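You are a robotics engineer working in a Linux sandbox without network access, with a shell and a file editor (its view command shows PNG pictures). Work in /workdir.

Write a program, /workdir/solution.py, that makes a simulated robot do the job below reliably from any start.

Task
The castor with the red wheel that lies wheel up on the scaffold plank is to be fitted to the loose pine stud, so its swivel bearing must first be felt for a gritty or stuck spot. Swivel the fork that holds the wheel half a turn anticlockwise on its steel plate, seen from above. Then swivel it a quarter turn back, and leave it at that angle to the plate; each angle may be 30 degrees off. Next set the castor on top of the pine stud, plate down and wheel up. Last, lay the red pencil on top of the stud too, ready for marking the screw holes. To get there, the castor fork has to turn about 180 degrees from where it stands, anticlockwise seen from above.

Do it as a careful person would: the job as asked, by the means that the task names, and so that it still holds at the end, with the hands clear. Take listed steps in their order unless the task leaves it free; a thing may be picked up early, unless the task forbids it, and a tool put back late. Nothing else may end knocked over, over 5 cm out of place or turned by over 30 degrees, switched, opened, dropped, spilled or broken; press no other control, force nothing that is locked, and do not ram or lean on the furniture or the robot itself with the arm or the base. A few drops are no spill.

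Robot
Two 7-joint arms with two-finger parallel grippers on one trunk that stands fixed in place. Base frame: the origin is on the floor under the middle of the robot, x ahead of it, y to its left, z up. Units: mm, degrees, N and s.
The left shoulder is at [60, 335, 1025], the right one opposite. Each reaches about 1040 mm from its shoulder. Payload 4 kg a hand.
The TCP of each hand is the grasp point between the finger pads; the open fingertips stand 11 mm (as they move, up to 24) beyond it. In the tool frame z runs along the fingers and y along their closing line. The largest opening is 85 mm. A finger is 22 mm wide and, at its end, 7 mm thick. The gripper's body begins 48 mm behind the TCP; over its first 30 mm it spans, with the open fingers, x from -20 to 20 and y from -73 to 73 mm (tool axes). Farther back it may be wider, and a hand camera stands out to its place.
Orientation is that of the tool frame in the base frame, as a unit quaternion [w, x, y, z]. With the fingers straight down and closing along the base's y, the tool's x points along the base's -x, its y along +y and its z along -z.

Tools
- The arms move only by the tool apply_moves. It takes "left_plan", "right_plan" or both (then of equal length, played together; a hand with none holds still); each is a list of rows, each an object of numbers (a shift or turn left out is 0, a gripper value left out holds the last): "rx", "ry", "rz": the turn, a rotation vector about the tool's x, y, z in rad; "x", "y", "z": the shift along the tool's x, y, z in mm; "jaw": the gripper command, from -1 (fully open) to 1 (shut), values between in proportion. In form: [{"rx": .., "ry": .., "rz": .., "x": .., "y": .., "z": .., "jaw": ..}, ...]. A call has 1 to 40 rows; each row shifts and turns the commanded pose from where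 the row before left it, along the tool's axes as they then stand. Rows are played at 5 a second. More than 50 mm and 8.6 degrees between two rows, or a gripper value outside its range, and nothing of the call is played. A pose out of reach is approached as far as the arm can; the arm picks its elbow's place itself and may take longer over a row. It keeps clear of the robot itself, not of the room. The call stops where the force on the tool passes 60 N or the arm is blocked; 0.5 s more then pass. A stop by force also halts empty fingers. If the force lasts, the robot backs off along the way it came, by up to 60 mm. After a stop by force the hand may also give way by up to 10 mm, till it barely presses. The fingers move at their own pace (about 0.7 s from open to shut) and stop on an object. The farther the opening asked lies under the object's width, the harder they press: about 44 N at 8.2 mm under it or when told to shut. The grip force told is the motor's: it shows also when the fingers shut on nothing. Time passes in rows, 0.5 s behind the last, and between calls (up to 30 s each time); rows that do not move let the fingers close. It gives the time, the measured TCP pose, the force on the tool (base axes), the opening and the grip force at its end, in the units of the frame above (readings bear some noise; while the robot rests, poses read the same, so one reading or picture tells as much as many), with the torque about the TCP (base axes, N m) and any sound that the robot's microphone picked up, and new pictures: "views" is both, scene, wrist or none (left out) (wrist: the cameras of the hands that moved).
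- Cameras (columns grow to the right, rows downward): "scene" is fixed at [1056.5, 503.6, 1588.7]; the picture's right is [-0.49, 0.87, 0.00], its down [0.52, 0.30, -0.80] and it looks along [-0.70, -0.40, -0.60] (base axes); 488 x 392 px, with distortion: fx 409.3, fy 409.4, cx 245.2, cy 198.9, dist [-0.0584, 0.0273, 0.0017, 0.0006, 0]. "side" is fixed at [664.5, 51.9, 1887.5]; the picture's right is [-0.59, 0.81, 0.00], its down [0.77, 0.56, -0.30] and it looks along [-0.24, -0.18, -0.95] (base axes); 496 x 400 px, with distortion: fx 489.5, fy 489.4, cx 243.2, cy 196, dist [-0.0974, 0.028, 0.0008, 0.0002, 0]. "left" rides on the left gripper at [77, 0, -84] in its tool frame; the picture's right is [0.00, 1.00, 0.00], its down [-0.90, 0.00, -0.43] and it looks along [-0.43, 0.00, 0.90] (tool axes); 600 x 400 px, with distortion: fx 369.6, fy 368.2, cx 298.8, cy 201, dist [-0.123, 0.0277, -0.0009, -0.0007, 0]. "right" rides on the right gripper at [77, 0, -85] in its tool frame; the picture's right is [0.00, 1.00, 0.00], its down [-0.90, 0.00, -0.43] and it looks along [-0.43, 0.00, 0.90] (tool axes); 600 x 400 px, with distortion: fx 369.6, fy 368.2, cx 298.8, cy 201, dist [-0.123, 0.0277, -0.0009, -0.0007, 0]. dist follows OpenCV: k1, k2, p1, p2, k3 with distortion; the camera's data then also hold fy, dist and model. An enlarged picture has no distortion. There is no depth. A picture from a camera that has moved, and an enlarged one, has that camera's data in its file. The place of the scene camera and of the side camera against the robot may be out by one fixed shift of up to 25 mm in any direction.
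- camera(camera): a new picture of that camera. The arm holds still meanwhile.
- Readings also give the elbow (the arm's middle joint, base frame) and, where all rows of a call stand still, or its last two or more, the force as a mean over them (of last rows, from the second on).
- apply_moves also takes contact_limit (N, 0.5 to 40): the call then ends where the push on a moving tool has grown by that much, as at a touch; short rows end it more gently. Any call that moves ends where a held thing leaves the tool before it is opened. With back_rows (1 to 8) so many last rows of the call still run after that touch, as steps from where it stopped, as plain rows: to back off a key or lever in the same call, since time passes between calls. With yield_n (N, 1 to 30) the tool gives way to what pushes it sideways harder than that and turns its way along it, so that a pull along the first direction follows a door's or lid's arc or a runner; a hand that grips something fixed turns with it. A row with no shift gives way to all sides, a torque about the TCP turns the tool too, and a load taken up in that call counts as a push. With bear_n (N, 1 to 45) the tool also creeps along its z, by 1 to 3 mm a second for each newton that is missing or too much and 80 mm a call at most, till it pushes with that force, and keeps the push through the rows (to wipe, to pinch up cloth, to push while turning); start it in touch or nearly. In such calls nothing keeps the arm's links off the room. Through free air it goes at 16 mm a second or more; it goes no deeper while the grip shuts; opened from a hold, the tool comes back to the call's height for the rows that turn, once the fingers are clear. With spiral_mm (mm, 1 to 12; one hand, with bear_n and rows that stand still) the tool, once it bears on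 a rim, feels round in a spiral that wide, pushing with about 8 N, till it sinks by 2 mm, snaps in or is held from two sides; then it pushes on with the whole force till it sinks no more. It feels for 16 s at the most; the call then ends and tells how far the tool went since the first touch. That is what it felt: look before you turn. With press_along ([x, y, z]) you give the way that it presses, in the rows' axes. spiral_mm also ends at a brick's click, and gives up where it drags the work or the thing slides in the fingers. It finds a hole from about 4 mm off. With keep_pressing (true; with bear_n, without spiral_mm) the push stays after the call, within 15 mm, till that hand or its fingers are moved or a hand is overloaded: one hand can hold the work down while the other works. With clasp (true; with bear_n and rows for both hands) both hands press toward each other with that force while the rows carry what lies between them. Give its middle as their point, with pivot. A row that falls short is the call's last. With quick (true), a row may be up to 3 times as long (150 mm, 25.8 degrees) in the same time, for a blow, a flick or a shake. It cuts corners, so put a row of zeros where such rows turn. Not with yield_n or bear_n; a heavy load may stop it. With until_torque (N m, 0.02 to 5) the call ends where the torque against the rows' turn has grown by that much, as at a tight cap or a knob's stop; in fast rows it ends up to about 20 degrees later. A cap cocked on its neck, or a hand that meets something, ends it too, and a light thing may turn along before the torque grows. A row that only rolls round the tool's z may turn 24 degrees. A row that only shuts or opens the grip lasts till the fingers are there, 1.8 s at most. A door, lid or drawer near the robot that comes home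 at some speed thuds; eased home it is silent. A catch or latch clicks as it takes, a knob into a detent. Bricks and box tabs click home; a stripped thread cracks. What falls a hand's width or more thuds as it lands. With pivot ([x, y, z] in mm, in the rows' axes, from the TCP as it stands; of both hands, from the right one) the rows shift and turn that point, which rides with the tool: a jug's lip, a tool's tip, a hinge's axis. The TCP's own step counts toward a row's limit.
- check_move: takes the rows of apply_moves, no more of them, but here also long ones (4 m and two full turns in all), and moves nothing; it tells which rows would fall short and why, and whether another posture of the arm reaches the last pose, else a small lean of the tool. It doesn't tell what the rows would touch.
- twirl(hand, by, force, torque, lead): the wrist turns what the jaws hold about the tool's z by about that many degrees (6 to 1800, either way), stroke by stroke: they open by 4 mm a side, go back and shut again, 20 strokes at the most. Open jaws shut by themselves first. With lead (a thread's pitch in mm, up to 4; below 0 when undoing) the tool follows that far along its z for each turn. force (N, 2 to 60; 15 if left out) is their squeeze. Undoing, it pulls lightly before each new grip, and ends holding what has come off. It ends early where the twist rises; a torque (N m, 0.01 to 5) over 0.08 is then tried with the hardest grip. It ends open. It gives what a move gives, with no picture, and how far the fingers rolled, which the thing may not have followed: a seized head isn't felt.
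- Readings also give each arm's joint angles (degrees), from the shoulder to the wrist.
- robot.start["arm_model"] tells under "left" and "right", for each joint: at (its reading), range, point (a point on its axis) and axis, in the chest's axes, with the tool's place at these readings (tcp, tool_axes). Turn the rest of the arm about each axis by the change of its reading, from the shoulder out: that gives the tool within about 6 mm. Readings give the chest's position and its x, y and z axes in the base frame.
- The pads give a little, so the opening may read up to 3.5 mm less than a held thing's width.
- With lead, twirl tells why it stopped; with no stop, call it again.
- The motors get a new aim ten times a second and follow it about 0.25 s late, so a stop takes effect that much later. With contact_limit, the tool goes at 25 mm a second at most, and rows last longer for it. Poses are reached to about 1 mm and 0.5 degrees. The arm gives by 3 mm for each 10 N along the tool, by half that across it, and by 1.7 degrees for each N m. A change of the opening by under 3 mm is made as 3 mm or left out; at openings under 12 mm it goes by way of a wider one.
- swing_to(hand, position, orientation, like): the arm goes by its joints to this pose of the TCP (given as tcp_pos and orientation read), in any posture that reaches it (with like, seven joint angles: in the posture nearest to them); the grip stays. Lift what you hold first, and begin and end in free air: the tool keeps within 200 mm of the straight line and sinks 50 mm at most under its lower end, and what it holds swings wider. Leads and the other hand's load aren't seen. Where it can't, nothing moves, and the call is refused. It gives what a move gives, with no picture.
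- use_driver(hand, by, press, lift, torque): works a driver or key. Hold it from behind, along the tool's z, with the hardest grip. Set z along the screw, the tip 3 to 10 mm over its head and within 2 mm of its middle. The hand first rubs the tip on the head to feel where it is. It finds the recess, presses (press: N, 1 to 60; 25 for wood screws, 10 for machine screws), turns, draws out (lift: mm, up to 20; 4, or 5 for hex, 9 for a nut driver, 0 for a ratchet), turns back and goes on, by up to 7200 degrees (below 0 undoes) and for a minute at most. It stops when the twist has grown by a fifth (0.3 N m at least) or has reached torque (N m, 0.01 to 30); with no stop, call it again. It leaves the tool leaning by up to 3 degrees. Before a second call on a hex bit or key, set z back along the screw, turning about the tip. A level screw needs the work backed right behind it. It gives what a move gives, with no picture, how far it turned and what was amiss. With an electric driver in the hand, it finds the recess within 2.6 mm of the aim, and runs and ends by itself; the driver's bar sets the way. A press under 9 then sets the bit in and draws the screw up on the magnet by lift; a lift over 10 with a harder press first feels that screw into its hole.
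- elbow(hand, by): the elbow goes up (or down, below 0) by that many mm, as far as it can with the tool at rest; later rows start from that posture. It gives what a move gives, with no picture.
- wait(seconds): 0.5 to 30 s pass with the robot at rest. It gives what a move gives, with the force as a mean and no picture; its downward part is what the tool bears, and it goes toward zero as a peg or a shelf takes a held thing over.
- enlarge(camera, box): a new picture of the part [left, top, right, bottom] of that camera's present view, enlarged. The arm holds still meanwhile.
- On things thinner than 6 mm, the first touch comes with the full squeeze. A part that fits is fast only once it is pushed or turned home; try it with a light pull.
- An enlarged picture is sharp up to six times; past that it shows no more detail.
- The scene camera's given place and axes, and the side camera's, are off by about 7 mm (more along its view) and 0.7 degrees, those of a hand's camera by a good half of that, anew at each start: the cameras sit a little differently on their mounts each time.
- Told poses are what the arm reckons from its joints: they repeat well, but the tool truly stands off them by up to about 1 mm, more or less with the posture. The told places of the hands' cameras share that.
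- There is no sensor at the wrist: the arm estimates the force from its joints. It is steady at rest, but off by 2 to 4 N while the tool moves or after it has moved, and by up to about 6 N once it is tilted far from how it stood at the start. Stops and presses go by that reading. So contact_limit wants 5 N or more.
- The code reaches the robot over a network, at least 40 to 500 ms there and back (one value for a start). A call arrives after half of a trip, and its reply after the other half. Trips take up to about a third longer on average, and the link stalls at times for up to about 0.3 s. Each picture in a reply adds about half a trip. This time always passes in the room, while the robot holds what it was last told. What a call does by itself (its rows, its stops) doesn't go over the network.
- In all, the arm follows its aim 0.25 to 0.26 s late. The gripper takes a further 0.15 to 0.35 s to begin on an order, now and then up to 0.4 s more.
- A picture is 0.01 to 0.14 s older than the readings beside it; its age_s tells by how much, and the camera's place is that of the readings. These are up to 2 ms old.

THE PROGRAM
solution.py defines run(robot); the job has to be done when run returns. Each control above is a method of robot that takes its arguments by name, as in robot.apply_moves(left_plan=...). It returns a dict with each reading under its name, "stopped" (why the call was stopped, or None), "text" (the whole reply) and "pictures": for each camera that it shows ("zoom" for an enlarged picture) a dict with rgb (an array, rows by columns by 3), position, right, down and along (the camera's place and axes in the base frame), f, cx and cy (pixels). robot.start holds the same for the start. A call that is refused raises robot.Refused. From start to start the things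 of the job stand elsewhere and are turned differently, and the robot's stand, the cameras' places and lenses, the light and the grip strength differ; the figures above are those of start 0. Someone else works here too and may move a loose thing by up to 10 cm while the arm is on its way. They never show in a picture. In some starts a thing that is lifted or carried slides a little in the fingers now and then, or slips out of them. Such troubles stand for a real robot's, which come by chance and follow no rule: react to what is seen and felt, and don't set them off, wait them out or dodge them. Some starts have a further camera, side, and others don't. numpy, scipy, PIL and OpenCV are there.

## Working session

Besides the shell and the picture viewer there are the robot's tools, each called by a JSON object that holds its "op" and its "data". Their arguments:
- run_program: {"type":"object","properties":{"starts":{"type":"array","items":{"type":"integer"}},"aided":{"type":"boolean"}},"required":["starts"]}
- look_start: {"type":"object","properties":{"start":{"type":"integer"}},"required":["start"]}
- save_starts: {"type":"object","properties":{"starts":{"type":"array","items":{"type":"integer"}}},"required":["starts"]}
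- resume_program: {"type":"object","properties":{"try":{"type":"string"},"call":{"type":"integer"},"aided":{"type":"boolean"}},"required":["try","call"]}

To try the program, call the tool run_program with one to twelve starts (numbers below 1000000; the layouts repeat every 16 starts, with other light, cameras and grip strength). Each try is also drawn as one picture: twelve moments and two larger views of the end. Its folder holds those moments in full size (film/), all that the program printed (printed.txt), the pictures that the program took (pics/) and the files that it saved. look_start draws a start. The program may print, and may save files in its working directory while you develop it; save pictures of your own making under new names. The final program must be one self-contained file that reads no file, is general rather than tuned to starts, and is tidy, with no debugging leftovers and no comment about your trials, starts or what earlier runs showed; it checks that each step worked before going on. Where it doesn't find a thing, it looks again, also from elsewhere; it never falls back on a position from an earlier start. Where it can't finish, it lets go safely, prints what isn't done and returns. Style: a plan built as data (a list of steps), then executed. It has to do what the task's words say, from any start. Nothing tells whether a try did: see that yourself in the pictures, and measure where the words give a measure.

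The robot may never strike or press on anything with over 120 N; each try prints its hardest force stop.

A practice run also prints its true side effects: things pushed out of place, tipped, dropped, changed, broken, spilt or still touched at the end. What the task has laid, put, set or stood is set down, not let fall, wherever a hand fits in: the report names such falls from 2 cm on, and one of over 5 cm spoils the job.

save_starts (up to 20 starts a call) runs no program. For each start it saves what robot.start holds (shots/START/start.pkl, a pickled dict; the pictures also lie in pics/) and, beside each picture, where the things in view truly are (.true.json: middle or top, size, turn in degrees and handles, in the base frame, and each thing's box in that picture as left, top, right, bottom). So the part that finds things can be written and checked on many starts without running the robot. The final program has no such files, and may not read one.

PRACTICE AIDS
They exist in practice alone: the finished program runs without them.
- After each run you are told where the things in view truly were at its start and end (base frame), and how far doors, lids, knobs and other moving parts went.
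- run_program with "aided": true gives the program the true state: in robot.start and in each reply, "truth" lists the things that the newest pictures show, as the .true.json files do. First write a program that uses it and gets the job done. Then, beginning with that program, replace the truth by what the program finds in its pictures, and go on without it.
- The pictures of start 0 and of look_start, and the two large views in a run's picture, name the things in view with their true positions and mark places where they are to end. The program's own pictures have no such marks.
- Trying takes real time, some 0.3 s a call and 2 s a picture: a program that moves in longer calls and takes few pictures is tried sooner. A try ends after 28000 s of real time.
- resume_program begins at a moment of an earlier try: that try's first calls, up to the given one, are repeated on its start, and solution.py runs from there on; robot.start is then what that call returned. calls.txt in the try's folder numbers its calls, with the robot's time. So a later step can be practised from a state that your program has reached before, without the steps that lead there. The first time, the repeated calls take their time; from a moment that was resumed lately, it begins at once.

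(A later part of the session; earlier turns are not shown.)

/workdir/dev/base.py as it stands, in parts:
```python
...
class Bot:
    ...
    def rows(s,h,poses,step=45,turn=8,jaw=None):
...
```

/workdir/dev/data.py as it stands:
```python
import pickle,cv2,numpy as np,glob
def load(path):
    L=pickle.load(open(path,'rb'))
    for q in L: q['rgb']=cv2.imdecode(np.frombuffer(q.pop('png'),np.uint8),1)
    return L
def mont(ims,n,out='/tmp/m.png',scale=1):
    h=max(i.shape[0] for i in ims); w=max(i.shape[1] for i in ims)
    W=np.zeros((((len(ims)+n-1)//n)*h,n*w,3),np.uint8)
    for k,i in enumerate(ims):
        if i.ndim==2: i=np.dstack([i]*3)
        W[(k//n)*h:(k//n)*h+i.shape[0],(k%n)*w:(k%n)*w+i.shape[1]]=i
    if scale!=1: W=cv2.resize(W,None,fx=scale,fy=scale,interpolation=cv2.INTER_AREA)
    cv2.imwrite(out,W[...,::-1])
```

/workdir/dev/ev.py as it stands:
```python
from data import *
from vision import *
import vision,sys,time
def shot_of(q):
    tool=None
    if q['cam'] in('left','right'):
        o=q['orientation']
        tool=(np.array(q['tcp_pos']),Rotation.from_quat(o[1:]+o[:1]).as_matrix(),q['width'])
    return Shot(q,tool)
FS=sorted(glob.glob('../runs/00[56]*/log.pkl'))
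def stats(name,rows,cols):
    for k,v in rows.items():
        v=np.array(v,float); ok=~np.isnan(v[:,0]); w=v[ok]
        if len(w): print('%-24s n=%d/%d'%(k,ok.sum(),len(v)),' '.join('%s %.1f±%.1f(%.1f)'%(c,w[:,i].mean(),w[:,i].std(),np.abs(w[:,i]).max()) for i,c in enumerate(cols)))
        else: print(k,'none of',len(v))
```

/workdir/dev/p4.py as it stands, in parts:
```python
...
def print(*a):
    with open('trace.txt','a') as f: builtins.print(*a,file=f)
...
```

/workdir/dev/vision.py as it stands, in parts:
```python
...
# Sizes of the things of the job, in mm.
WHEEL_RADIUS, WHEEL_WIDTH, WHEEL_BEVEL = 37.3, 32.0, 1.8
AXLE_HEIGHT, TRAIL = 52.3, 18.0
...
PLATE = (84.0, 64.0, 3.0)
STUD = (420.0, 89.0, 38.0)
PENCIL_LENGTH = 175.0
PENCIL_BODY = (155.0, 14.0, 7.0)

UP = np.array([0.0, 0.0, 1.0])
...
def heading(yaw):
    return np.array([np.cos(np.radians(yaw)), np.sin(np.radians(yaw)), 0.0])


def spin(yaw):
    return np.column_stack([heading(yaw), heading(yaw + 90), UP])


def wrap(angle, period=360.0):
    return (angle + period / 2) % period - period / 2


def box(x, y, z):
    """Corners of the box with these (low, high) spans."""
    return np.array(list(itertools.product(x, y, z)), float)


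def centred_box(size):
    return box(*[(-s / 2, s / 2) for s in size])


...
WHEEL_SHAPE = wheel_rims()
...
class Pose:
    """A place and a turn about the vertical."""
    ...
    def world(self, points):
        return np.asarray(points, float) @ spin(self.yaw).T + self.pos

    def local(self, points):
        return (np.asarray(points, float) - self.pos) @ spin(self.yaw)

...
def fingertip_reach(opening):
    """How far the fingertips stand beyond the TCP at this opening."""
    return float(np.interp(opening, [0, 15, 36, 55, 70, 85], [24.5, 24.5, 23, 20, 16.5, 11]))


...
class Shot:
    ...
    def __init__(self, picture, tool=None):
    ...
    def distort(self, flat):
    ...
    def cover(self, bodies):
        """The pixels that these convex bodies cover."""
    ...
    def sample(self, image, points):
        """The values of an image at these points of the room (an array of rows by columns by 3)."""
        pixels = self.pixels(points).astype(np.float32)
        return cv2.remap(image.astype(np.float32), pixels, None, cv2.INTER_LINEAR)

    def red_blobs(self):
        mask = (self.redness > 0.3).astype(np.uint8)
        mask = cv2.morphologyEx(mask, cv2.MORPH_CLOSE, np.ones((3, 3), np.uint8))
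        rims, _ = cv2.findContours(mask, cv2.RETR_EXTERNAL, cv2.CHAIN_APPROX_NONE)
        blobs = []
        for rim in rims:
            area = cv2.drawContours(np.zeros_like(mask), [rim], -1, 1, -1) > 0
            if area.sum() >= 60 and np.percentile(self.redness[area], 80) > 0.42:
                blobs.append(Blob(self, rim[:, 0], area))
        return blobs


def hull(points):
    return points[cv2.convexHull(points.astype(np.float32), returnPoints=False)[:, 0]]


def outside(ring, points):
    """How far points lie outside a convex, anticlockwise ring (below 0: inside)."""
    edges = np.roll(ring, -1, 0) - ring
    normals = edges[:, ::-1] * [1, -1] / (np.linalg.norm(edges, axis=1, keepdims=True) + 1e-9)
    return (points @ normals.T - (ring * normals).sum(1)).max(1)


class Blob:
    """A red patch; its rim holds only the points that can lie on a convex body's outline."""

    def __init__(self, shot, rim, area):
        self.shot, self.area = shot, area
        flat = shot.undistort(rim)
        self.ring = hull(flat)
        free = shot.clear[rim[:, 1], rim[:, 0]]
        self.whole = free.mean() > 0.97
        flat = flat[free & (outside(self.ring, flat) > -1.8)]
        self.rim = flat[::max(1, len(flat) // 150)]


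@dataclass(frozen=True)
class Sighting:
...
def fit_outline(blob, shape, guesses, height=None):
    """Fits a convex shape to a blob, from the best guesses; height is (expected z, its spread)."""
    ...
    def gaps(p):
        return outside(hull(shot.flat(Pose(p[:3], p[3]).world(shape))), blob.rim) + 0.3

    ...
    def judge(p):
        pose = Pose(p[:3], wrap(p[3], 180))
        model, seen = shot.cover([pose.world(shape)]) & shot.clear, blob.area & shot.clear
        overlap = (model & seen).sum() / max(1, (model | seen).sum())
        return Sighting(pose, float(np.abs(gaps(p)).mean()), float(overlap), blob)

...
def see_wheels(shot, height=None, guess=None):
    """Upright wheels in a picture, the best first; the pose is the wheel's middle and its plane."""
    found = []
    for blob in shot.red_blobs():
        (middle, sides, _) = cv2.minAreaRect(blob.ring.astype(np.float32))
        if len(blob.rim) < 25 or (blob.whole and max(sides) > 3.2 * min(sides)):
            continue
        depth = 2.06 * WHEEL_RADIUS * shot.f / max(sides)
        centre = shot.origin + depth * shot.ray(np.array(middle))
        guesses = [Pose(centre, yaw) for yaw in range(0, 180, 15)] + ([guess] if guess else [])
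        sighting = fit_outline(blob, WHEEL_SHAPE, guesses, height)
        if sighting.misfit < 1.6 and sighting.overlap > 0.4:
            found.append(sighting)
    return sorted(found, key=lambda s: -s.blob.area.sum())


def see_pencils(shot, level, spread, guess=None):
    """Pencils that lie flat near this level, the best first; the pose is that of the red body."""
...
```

```bash
cd /workdir/dev; sed -i 's/37.3, 32.0, 1.8/35.0, 26.6, 1.5/; s/PENCIL_BODY = (155.0, 14.0, 7.0)/PENCIL_BODY = (152.0, 13.6, 7.0)/; s/\[24.5, 24.5, 23, 20, 16.5, 11\]/[24, 24, 23, 20, 16.5, 11]/' vision.py; cat >> vision.py <<'E'


def plate_evidence(sighting, trail_yaw):
    """Edge evidence for the plate at each whole degree of its yaw, if the wheel trails that way."""
    shot, wheel = sighting.blob.shot, sighting.pose
    fork = Pose(wheel.pos - TRAIL * heading(trail_yaw) - AXLE_HEIGHT * UP, trail_yaw)
    hidden = shot.cover([wheel.world(WHEEL_SHAPE * 1.04), fork.world(box((-16, 27), (-20, 20), (12, 60)))])
    half_x, half_y = PLATE[0] / 2, PLATE[1] / 2
    edge = [((t, s * half_y), (0, s)) for s in (-1, 1) for t in np.arange(2 - half_x, half_x, 3.2)]
    edge += [((s * half_x, t), (s, 0)) for s in (-1, 1) for t in np.arange(2 - half_y, half_y, 3.2)]
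    spots, normals = (np.pad(np.array(part, float), ((0, 0), (0, 1))) for part in zip(*edge))
    turns = np.array([spin(yaw).T for yaw in range(180)])
    layers = np.dstack([np.log(shot.rgb[..., 0] / shot.rgb[..., 2]), np.log(shot.rgb.sum(2)),
                        shot.clear & ~hidden])
    best = np.full(180, -np.inf)
    for shift in itertools.product((-2.0, -1.0, 0.0, 1.0, 2.0), repeat=2):
        middle = fork.pos + [*shift, 0.7 * PLATE[2]]
        inner, outer = (shot.sample(layers, middle + (spots + k * normals) @ turns) for k in (-1.6, 1.6))
        step = outer - inner
        evidence = np.tanh(step[..., 0] / 0.12) + 0.5 * np.tanh(np.abs(step[..., 1]) / 0.2) - 0.55
        best = np.maximum(best, (evidence * (np.minimum(inner, outer)[..., 2] > 0.99)).sum(1))
    return best


@dataclass(frozen=True)
class Castor:
    """The fork's pose is at the foot of the swivel's axis and points the way the wheel trails."""
    fork: Pose
    plate_yaw: float
    evidence: float

    @property
    def angle(self):
        """The fork's angle to the plate, which shows only up to half turns."""
        return wrap(self.fork.yaw - self.plate_yaw, 180)

    @property
    def wheel(self):
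        return Pose(self.fork.world((TRAIL, 0, AXLE_HEIGHT)), self.fork.yaw)


def see_castor(sightings, trail_yaw=None):
    """The castor from views of its wheel; trail_yaw, if known, tells on which side the axis is."""
    first = sightings[0].pose.yaw if trail_yaw is None else trail_yaw
    yaws = np.array([first + wrap(s.pose.yaw - first, 180) for s in sightings])
    axle = np.mean([s.pose.pos for s in sightings], axis=0)
    options = []
    for flip in (0, 180) if trail_yaw is None else (0,):
        evidence = np.mean([plate_evidence(s, yaw + flip) for s, yaw in zip(sightings, yaws)], axis=0)
        yaw = wrap(yaws.mean() + flip)
        fork = Pose(axle - TRAIL * heading(yaw) - AXLE_HEIGHT * UP, yaw)
        options.append(Castor(fork, float(evidence.argmax()), float(evidence.max())))
    return max(options, key=lambda c: c.evidence)


def stud_map(shot, layers, middle, yaw, reach, cell):
    """Evidence for the stud's top at this yaw on a grid round middle; gives the best place on it."""
    half_x, half_y, band = STUD[0] / 2, STUD[1] / 2, max(4.0, cell)
    nx, ny = (int((reach + half + 3 * band) / cell) for half in (half_x, half_y))
    gx, gy = np.meshgrid(np.arange(-nx, nx + 1) * cell, np.arange(-ny, ny + 1) * cell)
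    grid = Pose(middle, yaw).world(np.dstack([gx, gy, np.zeros_like(gx)]))
    pine, light, seen = np.moveaxis(shot.sample(layers, grid), 2, 0)
    seen = (seen > 0.99).astype(np.float32)

    def moved(image, x, y):
        return np.roll(image, (-round(y / cell), -round(x / cell)), (0, 1))

    def mean(values, weight, x, y, doubt):
        size = (round(x / cell) | 1, round(y / cell) | 1)
        return cv2.blur(values * weight, size) / (cv2.blur(weight, size) + doubt)

    def border(x, y, length_x, length_y):
        dx, dy = np.sign(x) * band, np.sign(y) * band
        fall = sum(np.tanh((moved(layer, -dx, -dy) - moved(layer, dx, dy)) / scale)
                   for layer, scale in ((pine, 0.3), (light, 0.25))) / 2
        return moved(mean(fall, moved(seen, -dx, -dy) * moved(seen, dx, dy), length_x, length_y, 0.15), x, y)

    sides = [border(0, s * half_y, STUD[0], band) for s in (-1, 1)]
    ends = sum(border(s * half_x, 0, band, STUD[1]) for s in (-1, 1))
    rough = sum(mean(np.minimum(np.abs(pine - moved(pine, x, y)), 0.4), seen * moved(seen, x, y),
                     STUD[0] - 30, STUD[1] - 30, 0.01) for x, y in ((10, 0), (0, 10)))
    score = np.minimum(*sides) + 0.5 * sum(sides) + 0.25 * ends - 3.0 * rough - 1e-4 * np.hypot(gx, gy)
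    score[(np.abs(gx) > reach) | (np.abs(gy) > reach)] = -np.inf
    spot = np.unravel_index(score.argmax(), score.shape)
    return float(score[spot]), Pose(grid[spot], yaw)


def see_stud(shot, middle, reach, yaws=range(0, 180, 3), hide=()):
    """The stud's top, level with middle and within reach of it: (evidence, pose)."""
    red, _, blue = np.moveaxis(shot.rgb, 2, 0)
    light = shot.rgb.sum(2)
    pine = np.log(np.maximum(red - blue, 0) + 0.03 * light)
    layers = np.dstack([pine, np.log(light), shot.clear & ~shot.cover(hide) & (shot.redness < 0.3)])
    _, pose = max((stud_map(shot, layers, middle, yaw, reach, 4.0) for yaw in yaws), key=lambda m: m[0])
    return max((stud_map(shot, layers, pose.pos, pose.yaw + turn, 10, 1.5) for turn in np.arange(-3, 3.1, 0.75)),
               key=lambda m: m[0])
E
cat > ev_all.py <<'E'
from ev import *
what=sys.argv[1]; rows={}; t0=time.time(); n=0
for f in FS:
    for q in load(f):
        T=q['truth']; key=q['tag']+(' '+q['cam'] if q['tag']=='start' or q['cam']=='scene' else '')
        if what=='castor':
            if 'castor wheel' not in T or q['tag'] in('park','pencil hover','pencil touch','pencil lift','pencil carry','pencil placed','pencil near'): continue
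            s=shot_of(q); W=see_wheels(s); n+=1
            c=np.array(T['castor wheel']['centre']); yaw=T['swivel castor']['yaw']+T['castor fork']['now']
            good=[w for w in W if np.linalg.norm(w.pose.pos-c)<150]
            for w in W:
                if not any(w is g for g in good) and 700<w.pose.pos[2]<1100: print('false',f[12:19],key,w.pose.pos.round(),round(w.misfit,2),round(w.overlap,2),w.blob.whole)
            if key=='grip': key+=' %d'%(30*round(T['castor fork']['now']/30))
            if good:
                w=good[0]; C=see_castor([w]); other=see_castor([w],C.fork.yaw+180)
                rows.setdefault(key,[]).append([np.linalg.norm((w.pose.pos-c)[:2]),(w.pose.pos-c)[2],wrap(C.fork.yaw-yaw),wrap(C.plate_yaw-T['swivel castor']['yaw'],180),C.evidence,C.evidence-other.evidence,w.misfit])
            else: rows.setdefault(key,[]).append([np.nan]*7)
            cols=['xy','z','fork','plate','ev','gap','mis']
        if what=='pencil':
            if 'carpenter pencil' not in T or not (q['tag'].startswith('pencil') or q['tag'] in('start','survey','final')): continue
            t=T['carpenter pencil']; c=np.array(t['centre'])-10.5*heading(t['yaw']); s=shot_of(q); n+=1
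            W=see_pencils(s,c[2]-3.5+3,6); good=[w for w in W if np.linalg.norm(w.pose.pos-c)<100]
            for w in W:
                if not any(w is g for g in good): print('false',f[12:19],key,w.pose.pos.round(),round(w.misfit,2),round(w.overlap,2))
            if good:
                w=good[0]; rows.setdefault(key,[]).append([*Pose(c,t['yaw']).local(w.pose.pos),wrap(w.pose.yaw-t['yaw'],180),w.misfit,w.overlap])
            else: rows.setdefault(key,[]).append([np.nan]*6)
            cols=['along','across','z','yaw','mis','ov']
        if what=='stud':
            if q['tag'] not in('start','survey','final','carry','castor placed','pencil carry','pencil placed','park'): continue
            t=[t for t in [T.get('pine stud')] if t]
            if not t: continue
            t=t[0]; c=np.array(t['centre'])+[0,0,19]; s=shot_of(q); n+=1
            e,P=see_stud(s,np.array([520,0,c[2]+2.]),450) if q['tag'] in('start','survey','final','park') else see_stud(s,c+[30,40,2],130,np.arange(-40,41,3)+t['yaw']+1)
            d=Pose(c,t['yaw']).local(P.pos)
            if abs(d[1])>35 or abs(wrap(P.yaw-t['yaw'],180))>8: print('miss',f[12:19],key,round(e,2),P.pos.round(),P.yaw); rows.setdefault(key,[]).append([np.nan]*4)
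            else: rows.setdefault(key,[]).append([d[0],d[1],wrap(P.yaw-t['yaw'],180),e*10])
            cols=['along','across','yaw','ev*10']
stats('',rows,cols); print((time.time()-t0)/n)
E
python3 ev_all.py castor | tail -32 & python3 ev_all.py pencil > /tmp/p.txt; wait; tail -22 /tmp/p.txt
```

```text
false start4/ castor far [ 530. -232.  871.] 0.76 0.82 False
false start21 pencil far [704.  -2. 831.] 0.28 0.49 False
false start29 castor far [ 511. -143.  973.] 1.13 0.8 False
false start31 start left [ 598. -337.  731.] 1.45 0.83 False
false start31 pencil far [817. -54. 779.] 0.36 0.95 False
start scene              n=14/14 xy 33.2±18.0(66.6) z -7.2±16.0(28.8) fork 1.4±1.9(4.9) plate -1.6±4.1(12.0) ev 14.5±11.6(34.5) gap 20.4±9.4(41.4) mis 0.4±0.1(0.6)
start right              n=6/14 xy 6.7±3.1(9.4) z -3.3±5.5(11.6) fork 2.5±1.2(4.5) plate 0.2±0.7(1.0) ev 31.9±6.1(38.4) gap 43.8±5.5(50.4) mis 0.4±0.1(0.6)
start left               n=13/14 xy 5.1±2.3(9.4) z -2.0±3.9(7.8) fork -1.0±0.7(2.9) plate 0.7±0.6(2.0) ev 37.1±3.0(41.9) gap 47.1±3.6(52.1) mis 0.5±0.1(0.6)
start side               n=14/14 xy 16.3±8.6(32.1) z -34.5±21.8(72.1) fork 0.6±1.1(2.4) plate -0.1±0.9(2.0) ev 25.8±11.3(45.2) gap 36.7±7.7(48.3) mis 0.4±0.1(0.7)
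survey                   n=14/14 xy 6.9±3.1(12.6) z -1.9±9.4(27.0) fork 3.3±1.6(7.3) plate 1.0±1.4(3.0) ev 28.3±5.4(35.4) gap 39.1±5.1(47.0) mis 0.8±0.2(1.3)
castor far               n=14/14 xy 4.1±1.7(8.2) z -0.7±3.8(7.0) fork 0.2±0.3(0.7) plate -0.1±0.5(1.0) ev 49.9±2.2(53.3) gap 54.8±1.9(57.4) mis 0.5±0.1(0.7)
castor 45                n=14/14 xy 4.0±1.8(8.1) z -1.0±4.0(6.9) fork 0.4±0.5(1.0) plate -0.3±1.2(2.0) ev 28.3±2.6(32.4) gap 38.0±1.7(40.2) mis 0.4±0.0(0.5)
castor 90                n=14/14 xy 3.9±1.8(6.4) z -0.6±3.8(7.2) fork -0.0±0.3(0.7) plate -0.1±0.6(1.0) ev 46.7±4.9(53.6) gap 47.7±5.4(53.3) mis 0.4±0.1(0.6)
castor 0                 n=14/14 xy 4.1±2.2(8.8) z -0.7±3.9(6.7) fork 0.2±0.4(0.8) plate -0.1±0.5(1.0) ev 51.2±7.7(61.8) gap 47.4±4.0(53.4) mis 0.6±0.1(0.9)
castor between           n=9/14 xy 4.4±2.0(8.3) z -0.3±4.5(6.8) fork 0.3±0.2(0.8) plate -0.1±1.1(2.0) ev 30.1±11.3(48.7) gap 36.4±6.7(52.4) mis 1.0±0.4(1.5)
grip 60                  n=14/14 xy 4.0±1.6(7.4) z -2.7±4.7(10.1) fork 0.1±0.9(2.2) plate 0.0±1.3(3.0) ev 29.5±5.4(39.5) gap 32.9±6.4(39.5) mis 0.6±0.2(1.0)
grip 180                 n=14/14 xy 4.0±2.0(7.5) z -1.6±5.0(9.6) fork 0.1±1.1(2.4) plate 0.1±1.2(2.0) ev 27.1±6.1(38.1) gap 31.7±4.9(41.3) mis 0.4±0.1(0.6)
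grip 90                  n=14/14 xy 4.1±1.7(6.9) z -1.9±4.8(10.5) fork 0.6±1.3(3.3) plate 0.1±1.1(2.0) ev 27.1±6.9(40.6) gap 24.4±7.2(39.7) mis 0.5±0.2(1.2)
lift                     n=14/14 xy 3.9±1.8(7.1) z -1.7±4.5(8.2) fork 0.4±0.9(2.4) plate -0.3±0.6(1.0) ev 26.1±8.2(37.0) gap 27.5±8.3(36.7) mis 0.5±0.1(0.9)
carry                    n=14/14 xy 4.0±2.0(7.9) z -2.1±5.0(8.3) fork 0.2±1.1(2.1) plate -0.3±0.9(2.0) ev 26.8±7.5(36.9) gap 27.1±7.7(36.3) mis 0.6±0.2(1.2)
castor placed            n=9/14 xy 4.4±1.8(7.5) z -0.6±4.1(6.3) fork 0.1±0.5(0.8) plate -0.2±0.4(1.0) ev 56.5±1.0(58.0) gap 62.9±2.3(65.3) mis 0.5±0.2(0.9)
castor placed 2          n=14/14 xy 4.2±1.7(7.5) z -0.1±3.9(7.1) fork -0.4±0.5(1.2) plate -0.4±0.7(1.0) ev 39.6±2.5(44.8) gap 39.8±2.8(43.9) mis 0.4±0.1(0.6)
pencil far               n=9/14 xy 6.6±7.6(27.6) z -5.1±8.2(18.4) fork 7.1±21.9(68.8) plate -9.3±25.0(80.0) ev 23.2±15.6(36.7) gap 29.0±15.3(43.7) mis 0.5±0.2(0.9)
final                    n=14/14 xy 4.6±2.4(10.3) z -1.7±5.9(13.5) fork -0.4±1.0(1.8) plate -0.6±1.3(2.0) ev 39.3±5.7(46.5) gap 39.8±5.5(46.6) mis 0.4±0.0(0.5)
final scene              n=10/14 xy 25.2±11.4(47.3) z -8.4±10.9(25.7) fork 2.0±1.5(4.4) plate 0.6±0.9(2.0) ev 37.0±10.1(51.4) gap 46.6±11.5(62.9) mis 0.4±0.1(0.5)
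0.19860237155641827
false start2/ pencil hover [715.  36. 867.] 0.93 0.75
false start4/ pencil lift [ 654. -106.  929.] 1.22 0.86
false start31 pencil far [645. -95. 867.] 0.65 0.85
start scene              n=13/14 along 1.7±11.6(21.0) across -3.5±11.9(23.1) z 3.6±4.6(15.6) yaw -0.2±0.6(1.6) mis 0.6±0.2(0.9) ov 0.7±0.1(0.9)
start right              n=14/14 along -0.4±4.1(10.7) across -0.5±3.3(6.1) z -1.6±6.1(14.8) yaw 0.1±0.5(0.8) mis 0.4±0.1(0.6) ov 0.9±0.0(1.0)
start left               n=2/14 along -44.0±3.9(48.0) across 40.9±12.7(53.6) z -33.9±13.7(47.6) yaw 0.7±0.5(1.2) mis 0.6±0.3(0.9) ov 0.8±0.0(0.8)
start side               n=13/14 along -5.2±7.9(16.1) across -0.8±9.1(20.0) z 3.3±1.5(7.8) yaw 0.1±0.5(0.9) mis 0.4±0.1(0.6) ov 0.8±0.1(0.9)
survey                   n=14/14 along -4.7±7.1(21.1) across 3.7±7.1(19.9) z -7.8±13.2(39.6) yaw 0.4±1.1(4.1) mis 0.4±0.1(0.6) ov 0.9±0.0(0.9)
pencil far               n=14/14 along -0.2±2.6(5.7) across -0.3±3.4(5.5) z -1.1±6.4(13.2) yaw 0.1±0.5(0.8) mis 0.3±0.1(0.5) ov 0.9±0.0(1.0)
pencil near              n=14/14 along -0.1±2.6(4.7) across -1.0±3.4(7.4) z 1.1±6.3(14.1) yaw 0.1±0.5(0.7) mis 0.4±0.1(0.5) ov 1.0±0.0(1.0)
pencil hover             n=14/14 along 0.7±3.6(6.2) across -1.1±3.1(7.0) z 2.3±6.4(14.5) yaw 0.1±0.5(0.8) mis 0.4±0.1(0.5) ov 1.0±0.0(1.0)
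pencil touch             n=14/14 along 1.3±2.9(6.0) across -1.2±2.9(6.9) z 2.6±5.9(13.4) yaw 0.1±0.4(0.7) mis 0.4±0.1(0.7) ov 1.0±0.0(1.0)
pencil lift              n=14/14 along 0.5±4.1(10.5) across -1.4±3.1(7.0) z 4.2±13.5(48.4) yaw -0.0±0.5(1.0) mis 0.3±0.1(0.5) ov 1.0±0.0(1.0)
pencil carry             n=14/14 along 0.5±4.0(9.1) across 1.5±6.5(23.1) z -0.7±8.4(20.7) yaw -0.1±0.4(0.7) mis 0.3±0.0(0.4) ov 1.0±0.0(1.0)
pencil placed            n=14/14 along 0.1±3.2(6.3) across 1.2±6.0(20.1) z -0.5±10.1(28.7) yaw -0.0±0.3(0.8) mis 0.3±0.0(0.4) ov 1.0±0.0(1.0)
final                    n=14/14 along -1.3±3.1(8.6) across 0.7±4.9(13.9) z -2.8±9.1(27.1) yaw -0.0±0.3(0.9) mis 0.3±0.0(0.3) ov 0.9±0.0(1.0)
final scene              n=7/14 along 6.6±9.0(22.4) across -6.9±14.2(21.4) z 0.2±5.7(13.6) yaw -0.1±0.5(1.0) mis 0.8±0.2(1.1) ov 0.6±0.1(0.9)
0.02182281868798392
```

```bash
cd /workdir/dev; python3 ev_all.py stud | tail -40
```

```text
miss start0/ start left 0.57 [530. 298. 900.] 90.0
miss start0/ park 0.72 [572. 314. 900.] 90.0
miss start0/ final scene 0.91 [636. 123. 900.] 90.0
miss start2/ park 0.6 [ 458. -346.  900.] 90.0
miss start2/ pencil carry 0.31 [623.  46. 900.] -156.25
miss start2/ final scene 0.81 [494. 262. 900.] 90.0
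miss start4/ start left 0.69 [582. 314. 900.] 90.0
miss start4/ park 0.48 [ 418. -338.  900.] 90.0
miss start4/ final scene 0.98 [508. 183. 900.] 90.75
miss start6/ park 0.81 [570. 409. 900.] 90.0
miss start17 start left 0.63 [530. 270. 900.] 90.0
miss start17 park 0.41 [ 576. -280.  900.] 90.0
miss start19 park 0.79 [570. 404. 900.] 90.0
miss start21 park 0.85 [566. 404. 900.] 90.0
miss start23 start left 0.41 [534. 211. 900.] 90.0
miss start23 park 0.67 [ 458. -398.  900.] 90.0
miss start24 park 0.53 [ 453. -299.  900.] 90.75
miss start24 pencil carry 0.23 [629.   5. 900.] -167.5
miss start24 final scene 0.89 [472. 338. 900.] 90.0
miss start26 park 0.59 [ 462. -297.  900.] 89.25
miss start27 park 0.58 [ 423. -352.  900.] 89.25
miss start27 pencil carry 0.22 [667. -83. 900.] -148.0
miss start28 park 0.38 [ 523. -343.  900.] 90.75
miss start29 start left 0.65 [574. 303. 900.] 90.0
miss start29 park 0.91 [574. 405. 900.] 90.0
miss start31 park 0.86 [575. 403. 900.] 90.75
miss start31 final scene 0.99 [500. 218. 900.] 90.0
start scene              n=14/14 along 8.0±11.7(30.1) across -6.5±11.3(25.1) yaw -0.1±0.4(0.5) ev*10 16.9±2.1(19.0)
start right              n=14/14 along -2.5±26.9(85.1) across 2.8±4.9(10.7) yaw 0.1±0.6(1.0) ev*10 13.5±2.1(16.7)
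start left               n=9/14 along -59.9±38.2(107.5) across -2.4±5.0(11.4) yaw 0.5±1.1(2.5) ev*10 9.3±1.5(12.2)
start side               n=14/14 along -13.6±25.5(90.2) across 4.7±6.2(18.1) yaw -0.2±0.4(0.5) ev*10 15.8±2.3(19.3)
park none of 14
survey                   n=14/14 along 3.9±2.0(6.9) across 1.6±3.2(7.3) yaw -0.1±0.4(0.5) ev*10 16.7±1.3(18.4)
carry                    n=14/14 along 2.2±3.9(9.1) across 0.4±5.2(8.4) yaw 0.1±0.6(0.8) ev*10 9.9±0.8(10.8)
castor placed            n=14/14 along 0.3±3.4(7.4) across 0.2±4.2(7.6) yaw 0.0±0.6(0.8) ev*10 13.3±0.6(14.3)
pencil carry             n=11/14 along -38.9±4.8(52.6) across 0.5±3.0(5.2) yaw 0.0±1.1(2.2) ev*10 4.2±1.4(7.2)
pencil placed            n=14/14 along 70.5±35.5(96.6) across 1.9±2.5(6.5) yaw -0.6±0.5(1.5) ev*10 6.2±1.0(7.4)
final                    n=14/14 along 111.6±92.5(196.7) across 2.1±2.7(5.7) yaw 0.1±0.5(1.0) ev*10 9.9±0.8(12.1)
final scene              n=9/14 along 5.5±4.9(16.9) across -4.2±9.7(18.9) yaw -0.1±0.4(0.5) ev*10 12.1±1.5(15.7)
0.5157243992601123
```

```bash
cd /workdir/dev; python3 - <<'E'
from ev import *
ims=[]
for f in FS:
    for q in load(f):
        if q['tag'] in('castor placed','castor between'):
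            s=shot_of(q)
            if not see_wheels(s) and sum(1 for t in ims if t[0]==q['tag'])<2:
                im=q['rgb'].copy(); im[~s.clear]=im[~s.clear]//2+np.array([0,0,100],np.uint8)
                T=q['truth']; c=np.array(T['castor wheel']['centre']); yaw=T['swivel castor']['yaw']+T['castor fork']['now']
                for b in s.red_blobs():
                    for p in s.distort(b.rim): cv2.circle(im,tuple(np.round(p).astype(int)),1,(0,255,0),-1)
                    w=fit_outline(b,WHEEL_SHAPE,[Pose(c,yaw)]); print(q['tag'],w.misfit,w.overlap,w.pose.pos-c)
                ims.append((q['tag'],im))
for tag in('pencil carry','carry'):
    q=[q for q in load(FS[1]) if q['tag']==tag][0]; s=shot_of(q); im=q['rgb'].copy(); im[~s.clear]=im[~s.clear]//2+np.array([0,0,100],np.uint8); ims.append((0,im))
mont([i for _,i in ims],3,scale=.8)
E
```

```text
castor placed 6.205336875477848 0.6958839465175216 [-4.52075309 10.00847638 21.2362342 ]
castor between 2.3833751622378077 0.9433610731586138 [-1.60958152 -0.76897021 -2.39701421]
castor placed 3.3495277898270204 0.7060893098782138 [-2.0015435   1.86445431 13.30594071]
castor between 2.0886719457854404 0.9477830906324712 [ 6.51106833 -0.83432762  5.5457965 ]
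```

View /tmp/m.png

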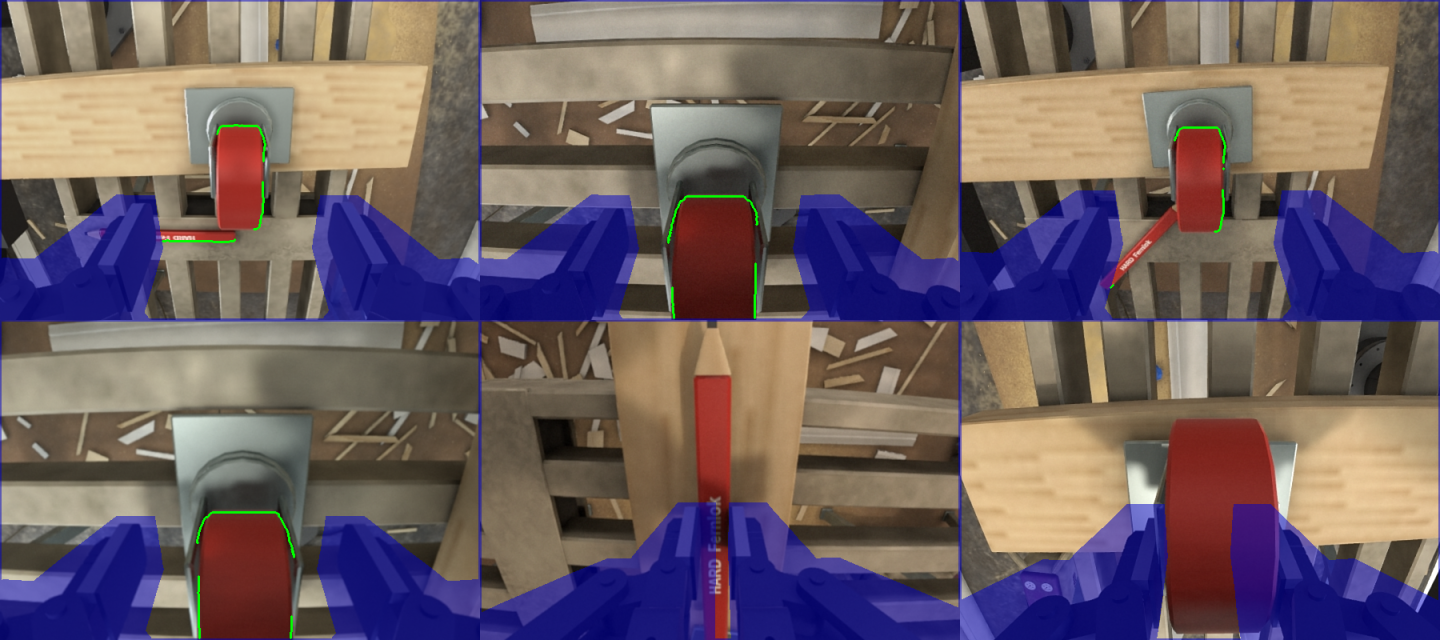

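```bash
cd /workdir/dev; python3 - <<'E'
s=open('vision.py').read()
a=s.index('    def red_blobs(self):'); b=s.index('def hull(points)')
s=s[:a]+'''    def red_blobs(self):
        mask = cv2.morphologyEx((self.redness > 0.3).astype(np.uint8), cv2.MORPH_CLOSE, disc(1))
        blobs = []
        for patch in patches(mask):
            if np.percentile(self.redness[patch], 80) > 0.42:
                blobs += [Blob(self, part, patch & ~part) for part in split_off_sticks(patch)]
        return blobs


def disc(radius):
    return cv2.getStructuringElement(cv2.MORPH_ELLIPSE, (2 * round(radius) + 1,) * 2)


def grown(mask, radius):
    return cv2.dilate(mask.astype(np.uint8), disc(radius)) > 0


def outlines(mask):
    return cv2.findContours(mask.astype(np.uint8), cv2.RETR_EXTERNAL, cv2.CHAIN_APPROX_NONE)[0]


def patches(mask):
    """The connected parts of a mask with their holes filled, specks left out."""
    return [cv2.drawContours(np.zeros(mask.shape, np.uint8), [rim], -1, 1, -1) > 0
            for rim in outlines(mask) if cv2.contourArea(rim) >= 45]


def split_off_sticks(patch):
    """Parts a patch in which a long, thin thing touches a thick one."""
    depth = cv2.distanceTransform(patch.astype(np.uint8), cv2.DIST_L2, 3)
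    radius = 0.65 * depth.max()
    thin = patch & (cv2.distanceTransform((depth < radius).astype(np.uint8), cv2.DIST_L2, 3) > radius + 2)
    sticks = [part for part in patches(thin) if max(cv2.minAreaRect(outlines(part)[0])[1]) > 4 * radius]
    return [patch] + sticks + patches(patch & ~np.any(sticks, axis=0)) if sticks else [patch]


'''+s[b:]
s=s.replace('''    def __init__(self, shot, rim, area):
        self.shot, self.area = shot, area
''','''    def __init__(self, shot, area, neighbour):
        self.shot, self.area = shot, area
        self.clear = shot.clear & ~grown(neighbour, 3)
        rim = outlines(area)[0][:, 0]
''').replace("free = shot.clear[rim","free = self.clear[rim")
s=s.replace("shot.cover([pose.world(shape)]) & shot.clear, blob.area & shot.clear","shot.cover([pose.world(shape)]) & blob.clear, blob.area & blob.clear")
s=s.replace("""        return Sighting(pose, float(np.abs(gaps(p)).mean()), float(overlap), blob)""","""        allowed = max(1.5, 0.8 * shot.f / np.linalg.norm(pose.pos - shot.origin))
        return Sighting(pose, float(np.abs(gaps(p)).mean() / allowed), float(overlap), blob)""")
s=s.replace("sighting.misfit < 1.6","sighting.misfit < 1")
s=s.replace("pine, light, seen = np.moveaxis","pine, light, warm, seen = np.moveaxis")
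a=s.index('    rough = sum('); b=s.index('    score[(np.abs')
s=s[:a]+'''    level, square = (mean(warm ** n, seen, STUD[0] - 16, STUD[1] - 16, 1e-5) for n in (1, 2))
    patchy = np.sqrt(np.maximum(square - level ** 2, 0))
    score = np.minimum(*sides) + 0.5 * sum(sides) + 0.25 * ends - 4.0 * patchy - 1e-4 * np.hypot(gx, gy)
'''+s[b:]
s=s.replace("""    layers = np.dstack([pine, np.log(light), shot.clear & ~shot.cover(hide) & (shot.redness < 0.3)])""","""    seen = shot.clear & ~shot.cover(hide) & ~grown(shot.redness > 0.3, 3)
    layers = np.dstack([pine, np.log(light), np.log(red / blue), seen])""")
s=s.replace('''def stud_map(''','''def castor_body(castor):
    return Pose(castor.fork.pos, castor.plate_yaw).world(centred_box(PLATE) * 1.15), \\
        castor.fork.world(box((-22, 30), (-24, 24), (0, 64)))


def stud_map(''')
open('vision.py','w').write(s)
s=open('ev_all.py').read()
s=s.replace("            e,P=see_stud(s,np.array([520,0,c[2]+2.]),450) if","""            hide=()
            if q['tag'] not in('start','survey','park'):
                k=T['swivel castor']; hide=castor_body(Castor(Pose(np.array(k['centre'])-[0,0,4.],k['yaw']+T['castor fork']['now']),k['yaw'],0))
            e,P=see_stud(s,np.array([520,0,c[2]+2.]),450,hide=hide) if""").replace("+t['yaw']+1)","+t['yaw']+1,hide)")
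s=s.replace("print('miss',f[12:19],key,round(e,2),P.pos.round(),P.yaw);","print('miss',f[12:19],key,round(e,2),P.yaw,end=' | ');")
open('ev_all.py','w').write(s)
E
python3 ev_all.py castor > /tmp/c.txt & python3 ev_all.py stud; wait; grep -E "false|placed|between|start|far|final" /tmp/c.txt | cut -c1-190
```

```text
miss start0/ start scene 1.4 89.25 | miss start0/ start left 0.88 90.0 | miss start0/ park 1.39 90.0 | miss start0/ final scene 1.49 90.0 | miss start2/ start left 1.23 90.0 | miss start2/ park 1.0 90.75 | miss start2/ pencil carry 0.34 -169.75 | miss start2/ final scene 1.44 89.25 | miss start4/ start scene 1.4 90.75 | miss start4/ start left 1.26 90.0 | miss start4/ park 0.92 90.0 | miss start4/ final scene 1.41 90.75 | miss start6/ start left 1.24 90.0 | miss start6/ park 1.57 90.0 | miss start17 start left 0.91 90.0 | miss start17 park 1.01 90.0 | miss start19 start left 0.96 90.0 | miss start19 park 1.44 90.0 | miss start19 final scene 1.44 90.0 | miss start21 start left 0.86 89.25 | miss start21 park 1.43 90.0 | miss start23 start left 0.14 87.75 | miss start23 start side 1.22 90.0 | miss start23 park 0.99 90.0 | miss start23 final scene 1.44 90.0 | miss start24 start scene 1.42 90.0 | miss start24 start left 1.07 90.0 | miss start24 park 0.96 90.75 | miss start24 final scene 1.41 90.0 | miss start26 start left 1.21 89.25 | miss start26 park 0.92 90.0 | miss start27 start left 1.13 89.25 | miss start27 park 0.92 90.0 | miss start27 final scene 1.42 90.75 | miss start28 start left 0.69 86.25 | miss start28 park 0.92 90.75 | miss start28 final scene 1.45 89.25 | miss start29 start scene 0.9 88.5 | miss start29 start left 1.23 90.0 | miss start29 park 1.58 90.0 | miss start31 start scene 1.42 90.0 | miss start31 start left 0.83 90.0 | miss start31 park 1.49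 90.75 | miss start31 final scene 1.43 90.0 | start scene              n=9/14 along 4.1±9.2(16.9) across -8.2±7.9(20.4) yaw 0.0±0.4(0.5) ev*10 17.9±0.9(19.3)
start right              n=14/14 along -0.7±28.6(82.0) across 2.8±4.9(10.7) yaw 0.1±0.6(1.2) ev*10 13.3±2.1(16.3)
start left none of 14
start side               n=13/14 along -7.7±14.6(53.2) across 4.8±6.4(18.1) yaw -0.1±0.4(0.5) ev*10 15.9±2.0(18.8)
park none of 14
survey                   n=14/14 along 3.8±2.0(6.9) across 1.4±3.0(6.4) yaw -0.1±0.4(0.5) ev*10 16.6±1.0(18.0)
carry                    n=14/14 along 2.7±4.1(10.1) across 0.2±5.3(8.4) yaw 0.1±0.6(0.8) ev*10 13.1±1.1(14.6)
castor placed            n=14/14 along 0.9±3.4(7.6) across 0.3±4.5(7.6) yaw 0.0±0.6(0.8) ev*10 15.3±0.4(16.1)
pencil carry             n=13/14 along -37.7±11.6(72.0) across 1.0±6.1(15.2) yaw 0.0±2.0(3.8) ev*10 6.8±1.7(8.4)
pencil placed            n=14/14 along 21.8±56.1(97.6) across 1.3±3.5(6.6) yaw 0.2±0.7(1.5) ev*10 9.8±0.9(11.0)
final                    n=14/14 along 3.7±3.9(12.9) across 1.9±2.8(5.7) yaw -0.2±0.4(0.5) ev*10 13.9±1.0(15.6)
final scene              n=5/14 along 4.9±3.0(8.6) across 0.9±9.0(15.7) yaw 0.1±0.3(0.5) ev*10 16.4±1.8(18.1)
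0.5015647595837003
false start4/ castor far [ 530. -232.  871.] 0.51 0.82 False
false start19 castor far [ 537. -174.  943.] 0.23 0.93 False
false start21 pencil far [704.  -2. 831.] 0.19 0.49 False
false start29 castor far [ 511. -143.  973.] 0.75 0.8 False
false start31 start left [ 598. -336.  732.] 0.96 0.83 False
false start31 pencil far [817. -54. 779.] 0.24 0.95 False
start scene              n=14/14 xy 33.3±18.0(66.6) z -7.2±16.1(28.8) fork 1.4±1.9(4.9) plate -1.8±4.0(12.0) ev 14.5±11.6(34.5) gap 20.4±9.4(41.4) mis 0.3±0.1(0.4)
start right              n=6/14 xy 6.7±3.1(9.4) z -3.3±5.5(11.6) fork 2.5±1.2(4.5) plate 0.2±0.7(1.0) ev 31.9±6.1(38.4) gap 43.8±5.5(50.4) mis 0.3±0.0(0.4)
start left               n=13/14 xy 5.1±2.2(9.4) z -2.0±3.9(7.9) fork -1.0±0.7(2.9) plate 0.6±0.5(1.0) ev 37.1±3.0(41.9) gap 47.0±3.6(52.1) mis 0.3±0.1(0.4)
start side               n=14/14 xy 16.3±8.6(32.1) z -34.2±21.5(70.0) fork 0.7±1.0(2.4) plate -0.1±0.9(2.0) ev 26.0±11.2(45.2) gap 36.8±7.7(48.3) mis 0.3±0.1(0.5)
castor far               n=14/14 xy 4.1±1.7(8.2) z -0.8±3.8(7.0) fork 0.2±0.3(0.7) plate -0.1±0.5(1.0) ev 49.9±2.2(53.3) gap 54.8±1.9(57.4) mis 0.3±0.0(0.4)
castor between           n=13/14 xy 4.5±1.9(8.3) z 0.6±4.5(6.8) fork 0.2±0.4(0.8) plate 0.0±1.2(2.0) ev 33.1±12.1(48.8) gap 34.6±6.1(52.4) mis 0.5±0.2(0.9)
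castor placed            n=14/14 xy 4.5±2.2(9.4) z 0.3±5.2(12.8) fork -0.1±0.8(2.4) plate -0.1±0.5(1.0) ev 54.2±3.5(58.0) gap 59.9±4.6(65.3) mis 0.4±0.2(0.7)
castor placed 2          n=14/14 xy 4.2±1.7(7.5) z -0.1±3.9(7.1) fork -0.3±0.5(1.2) plate -0.4±0.7(1.0) ev 39.6±2.5(44.8) gap 39.8±2.8(43.9) mis 0.3±0.0(0.4)
pencil far               n=9/14 xy 6.6±7.6(27.6) z -5.1±8.2(18.4) fork 7.1±21.9(68.8) plate -9.3±25.0(80.0) ev 23.2±15.6(36.7) gap 29.0±15.3(43.7) mis 0.4±0.1(0.6)
final                    n=14/14 xy 4.6±2.4(10.3) z -1.7±5.9(13.5) fork -0.4±1.0(1.8) plate -0.6±1.3(2.0) ev 39.3±5.7(46.5) gap 39.8±5.5(46.6) mis 0.3±0.0(0.3)
final scene              n=14/14 xy 25.8±12.1(48.4) z -5.5±12.0(25.7) fork 1.8±2.0(5.2) plate 0.7±0.9(2.0) ev 35.8±10.1(51.4) gap 45.9±10.4(62.9) mis 0.3±0.1(0.4)
```

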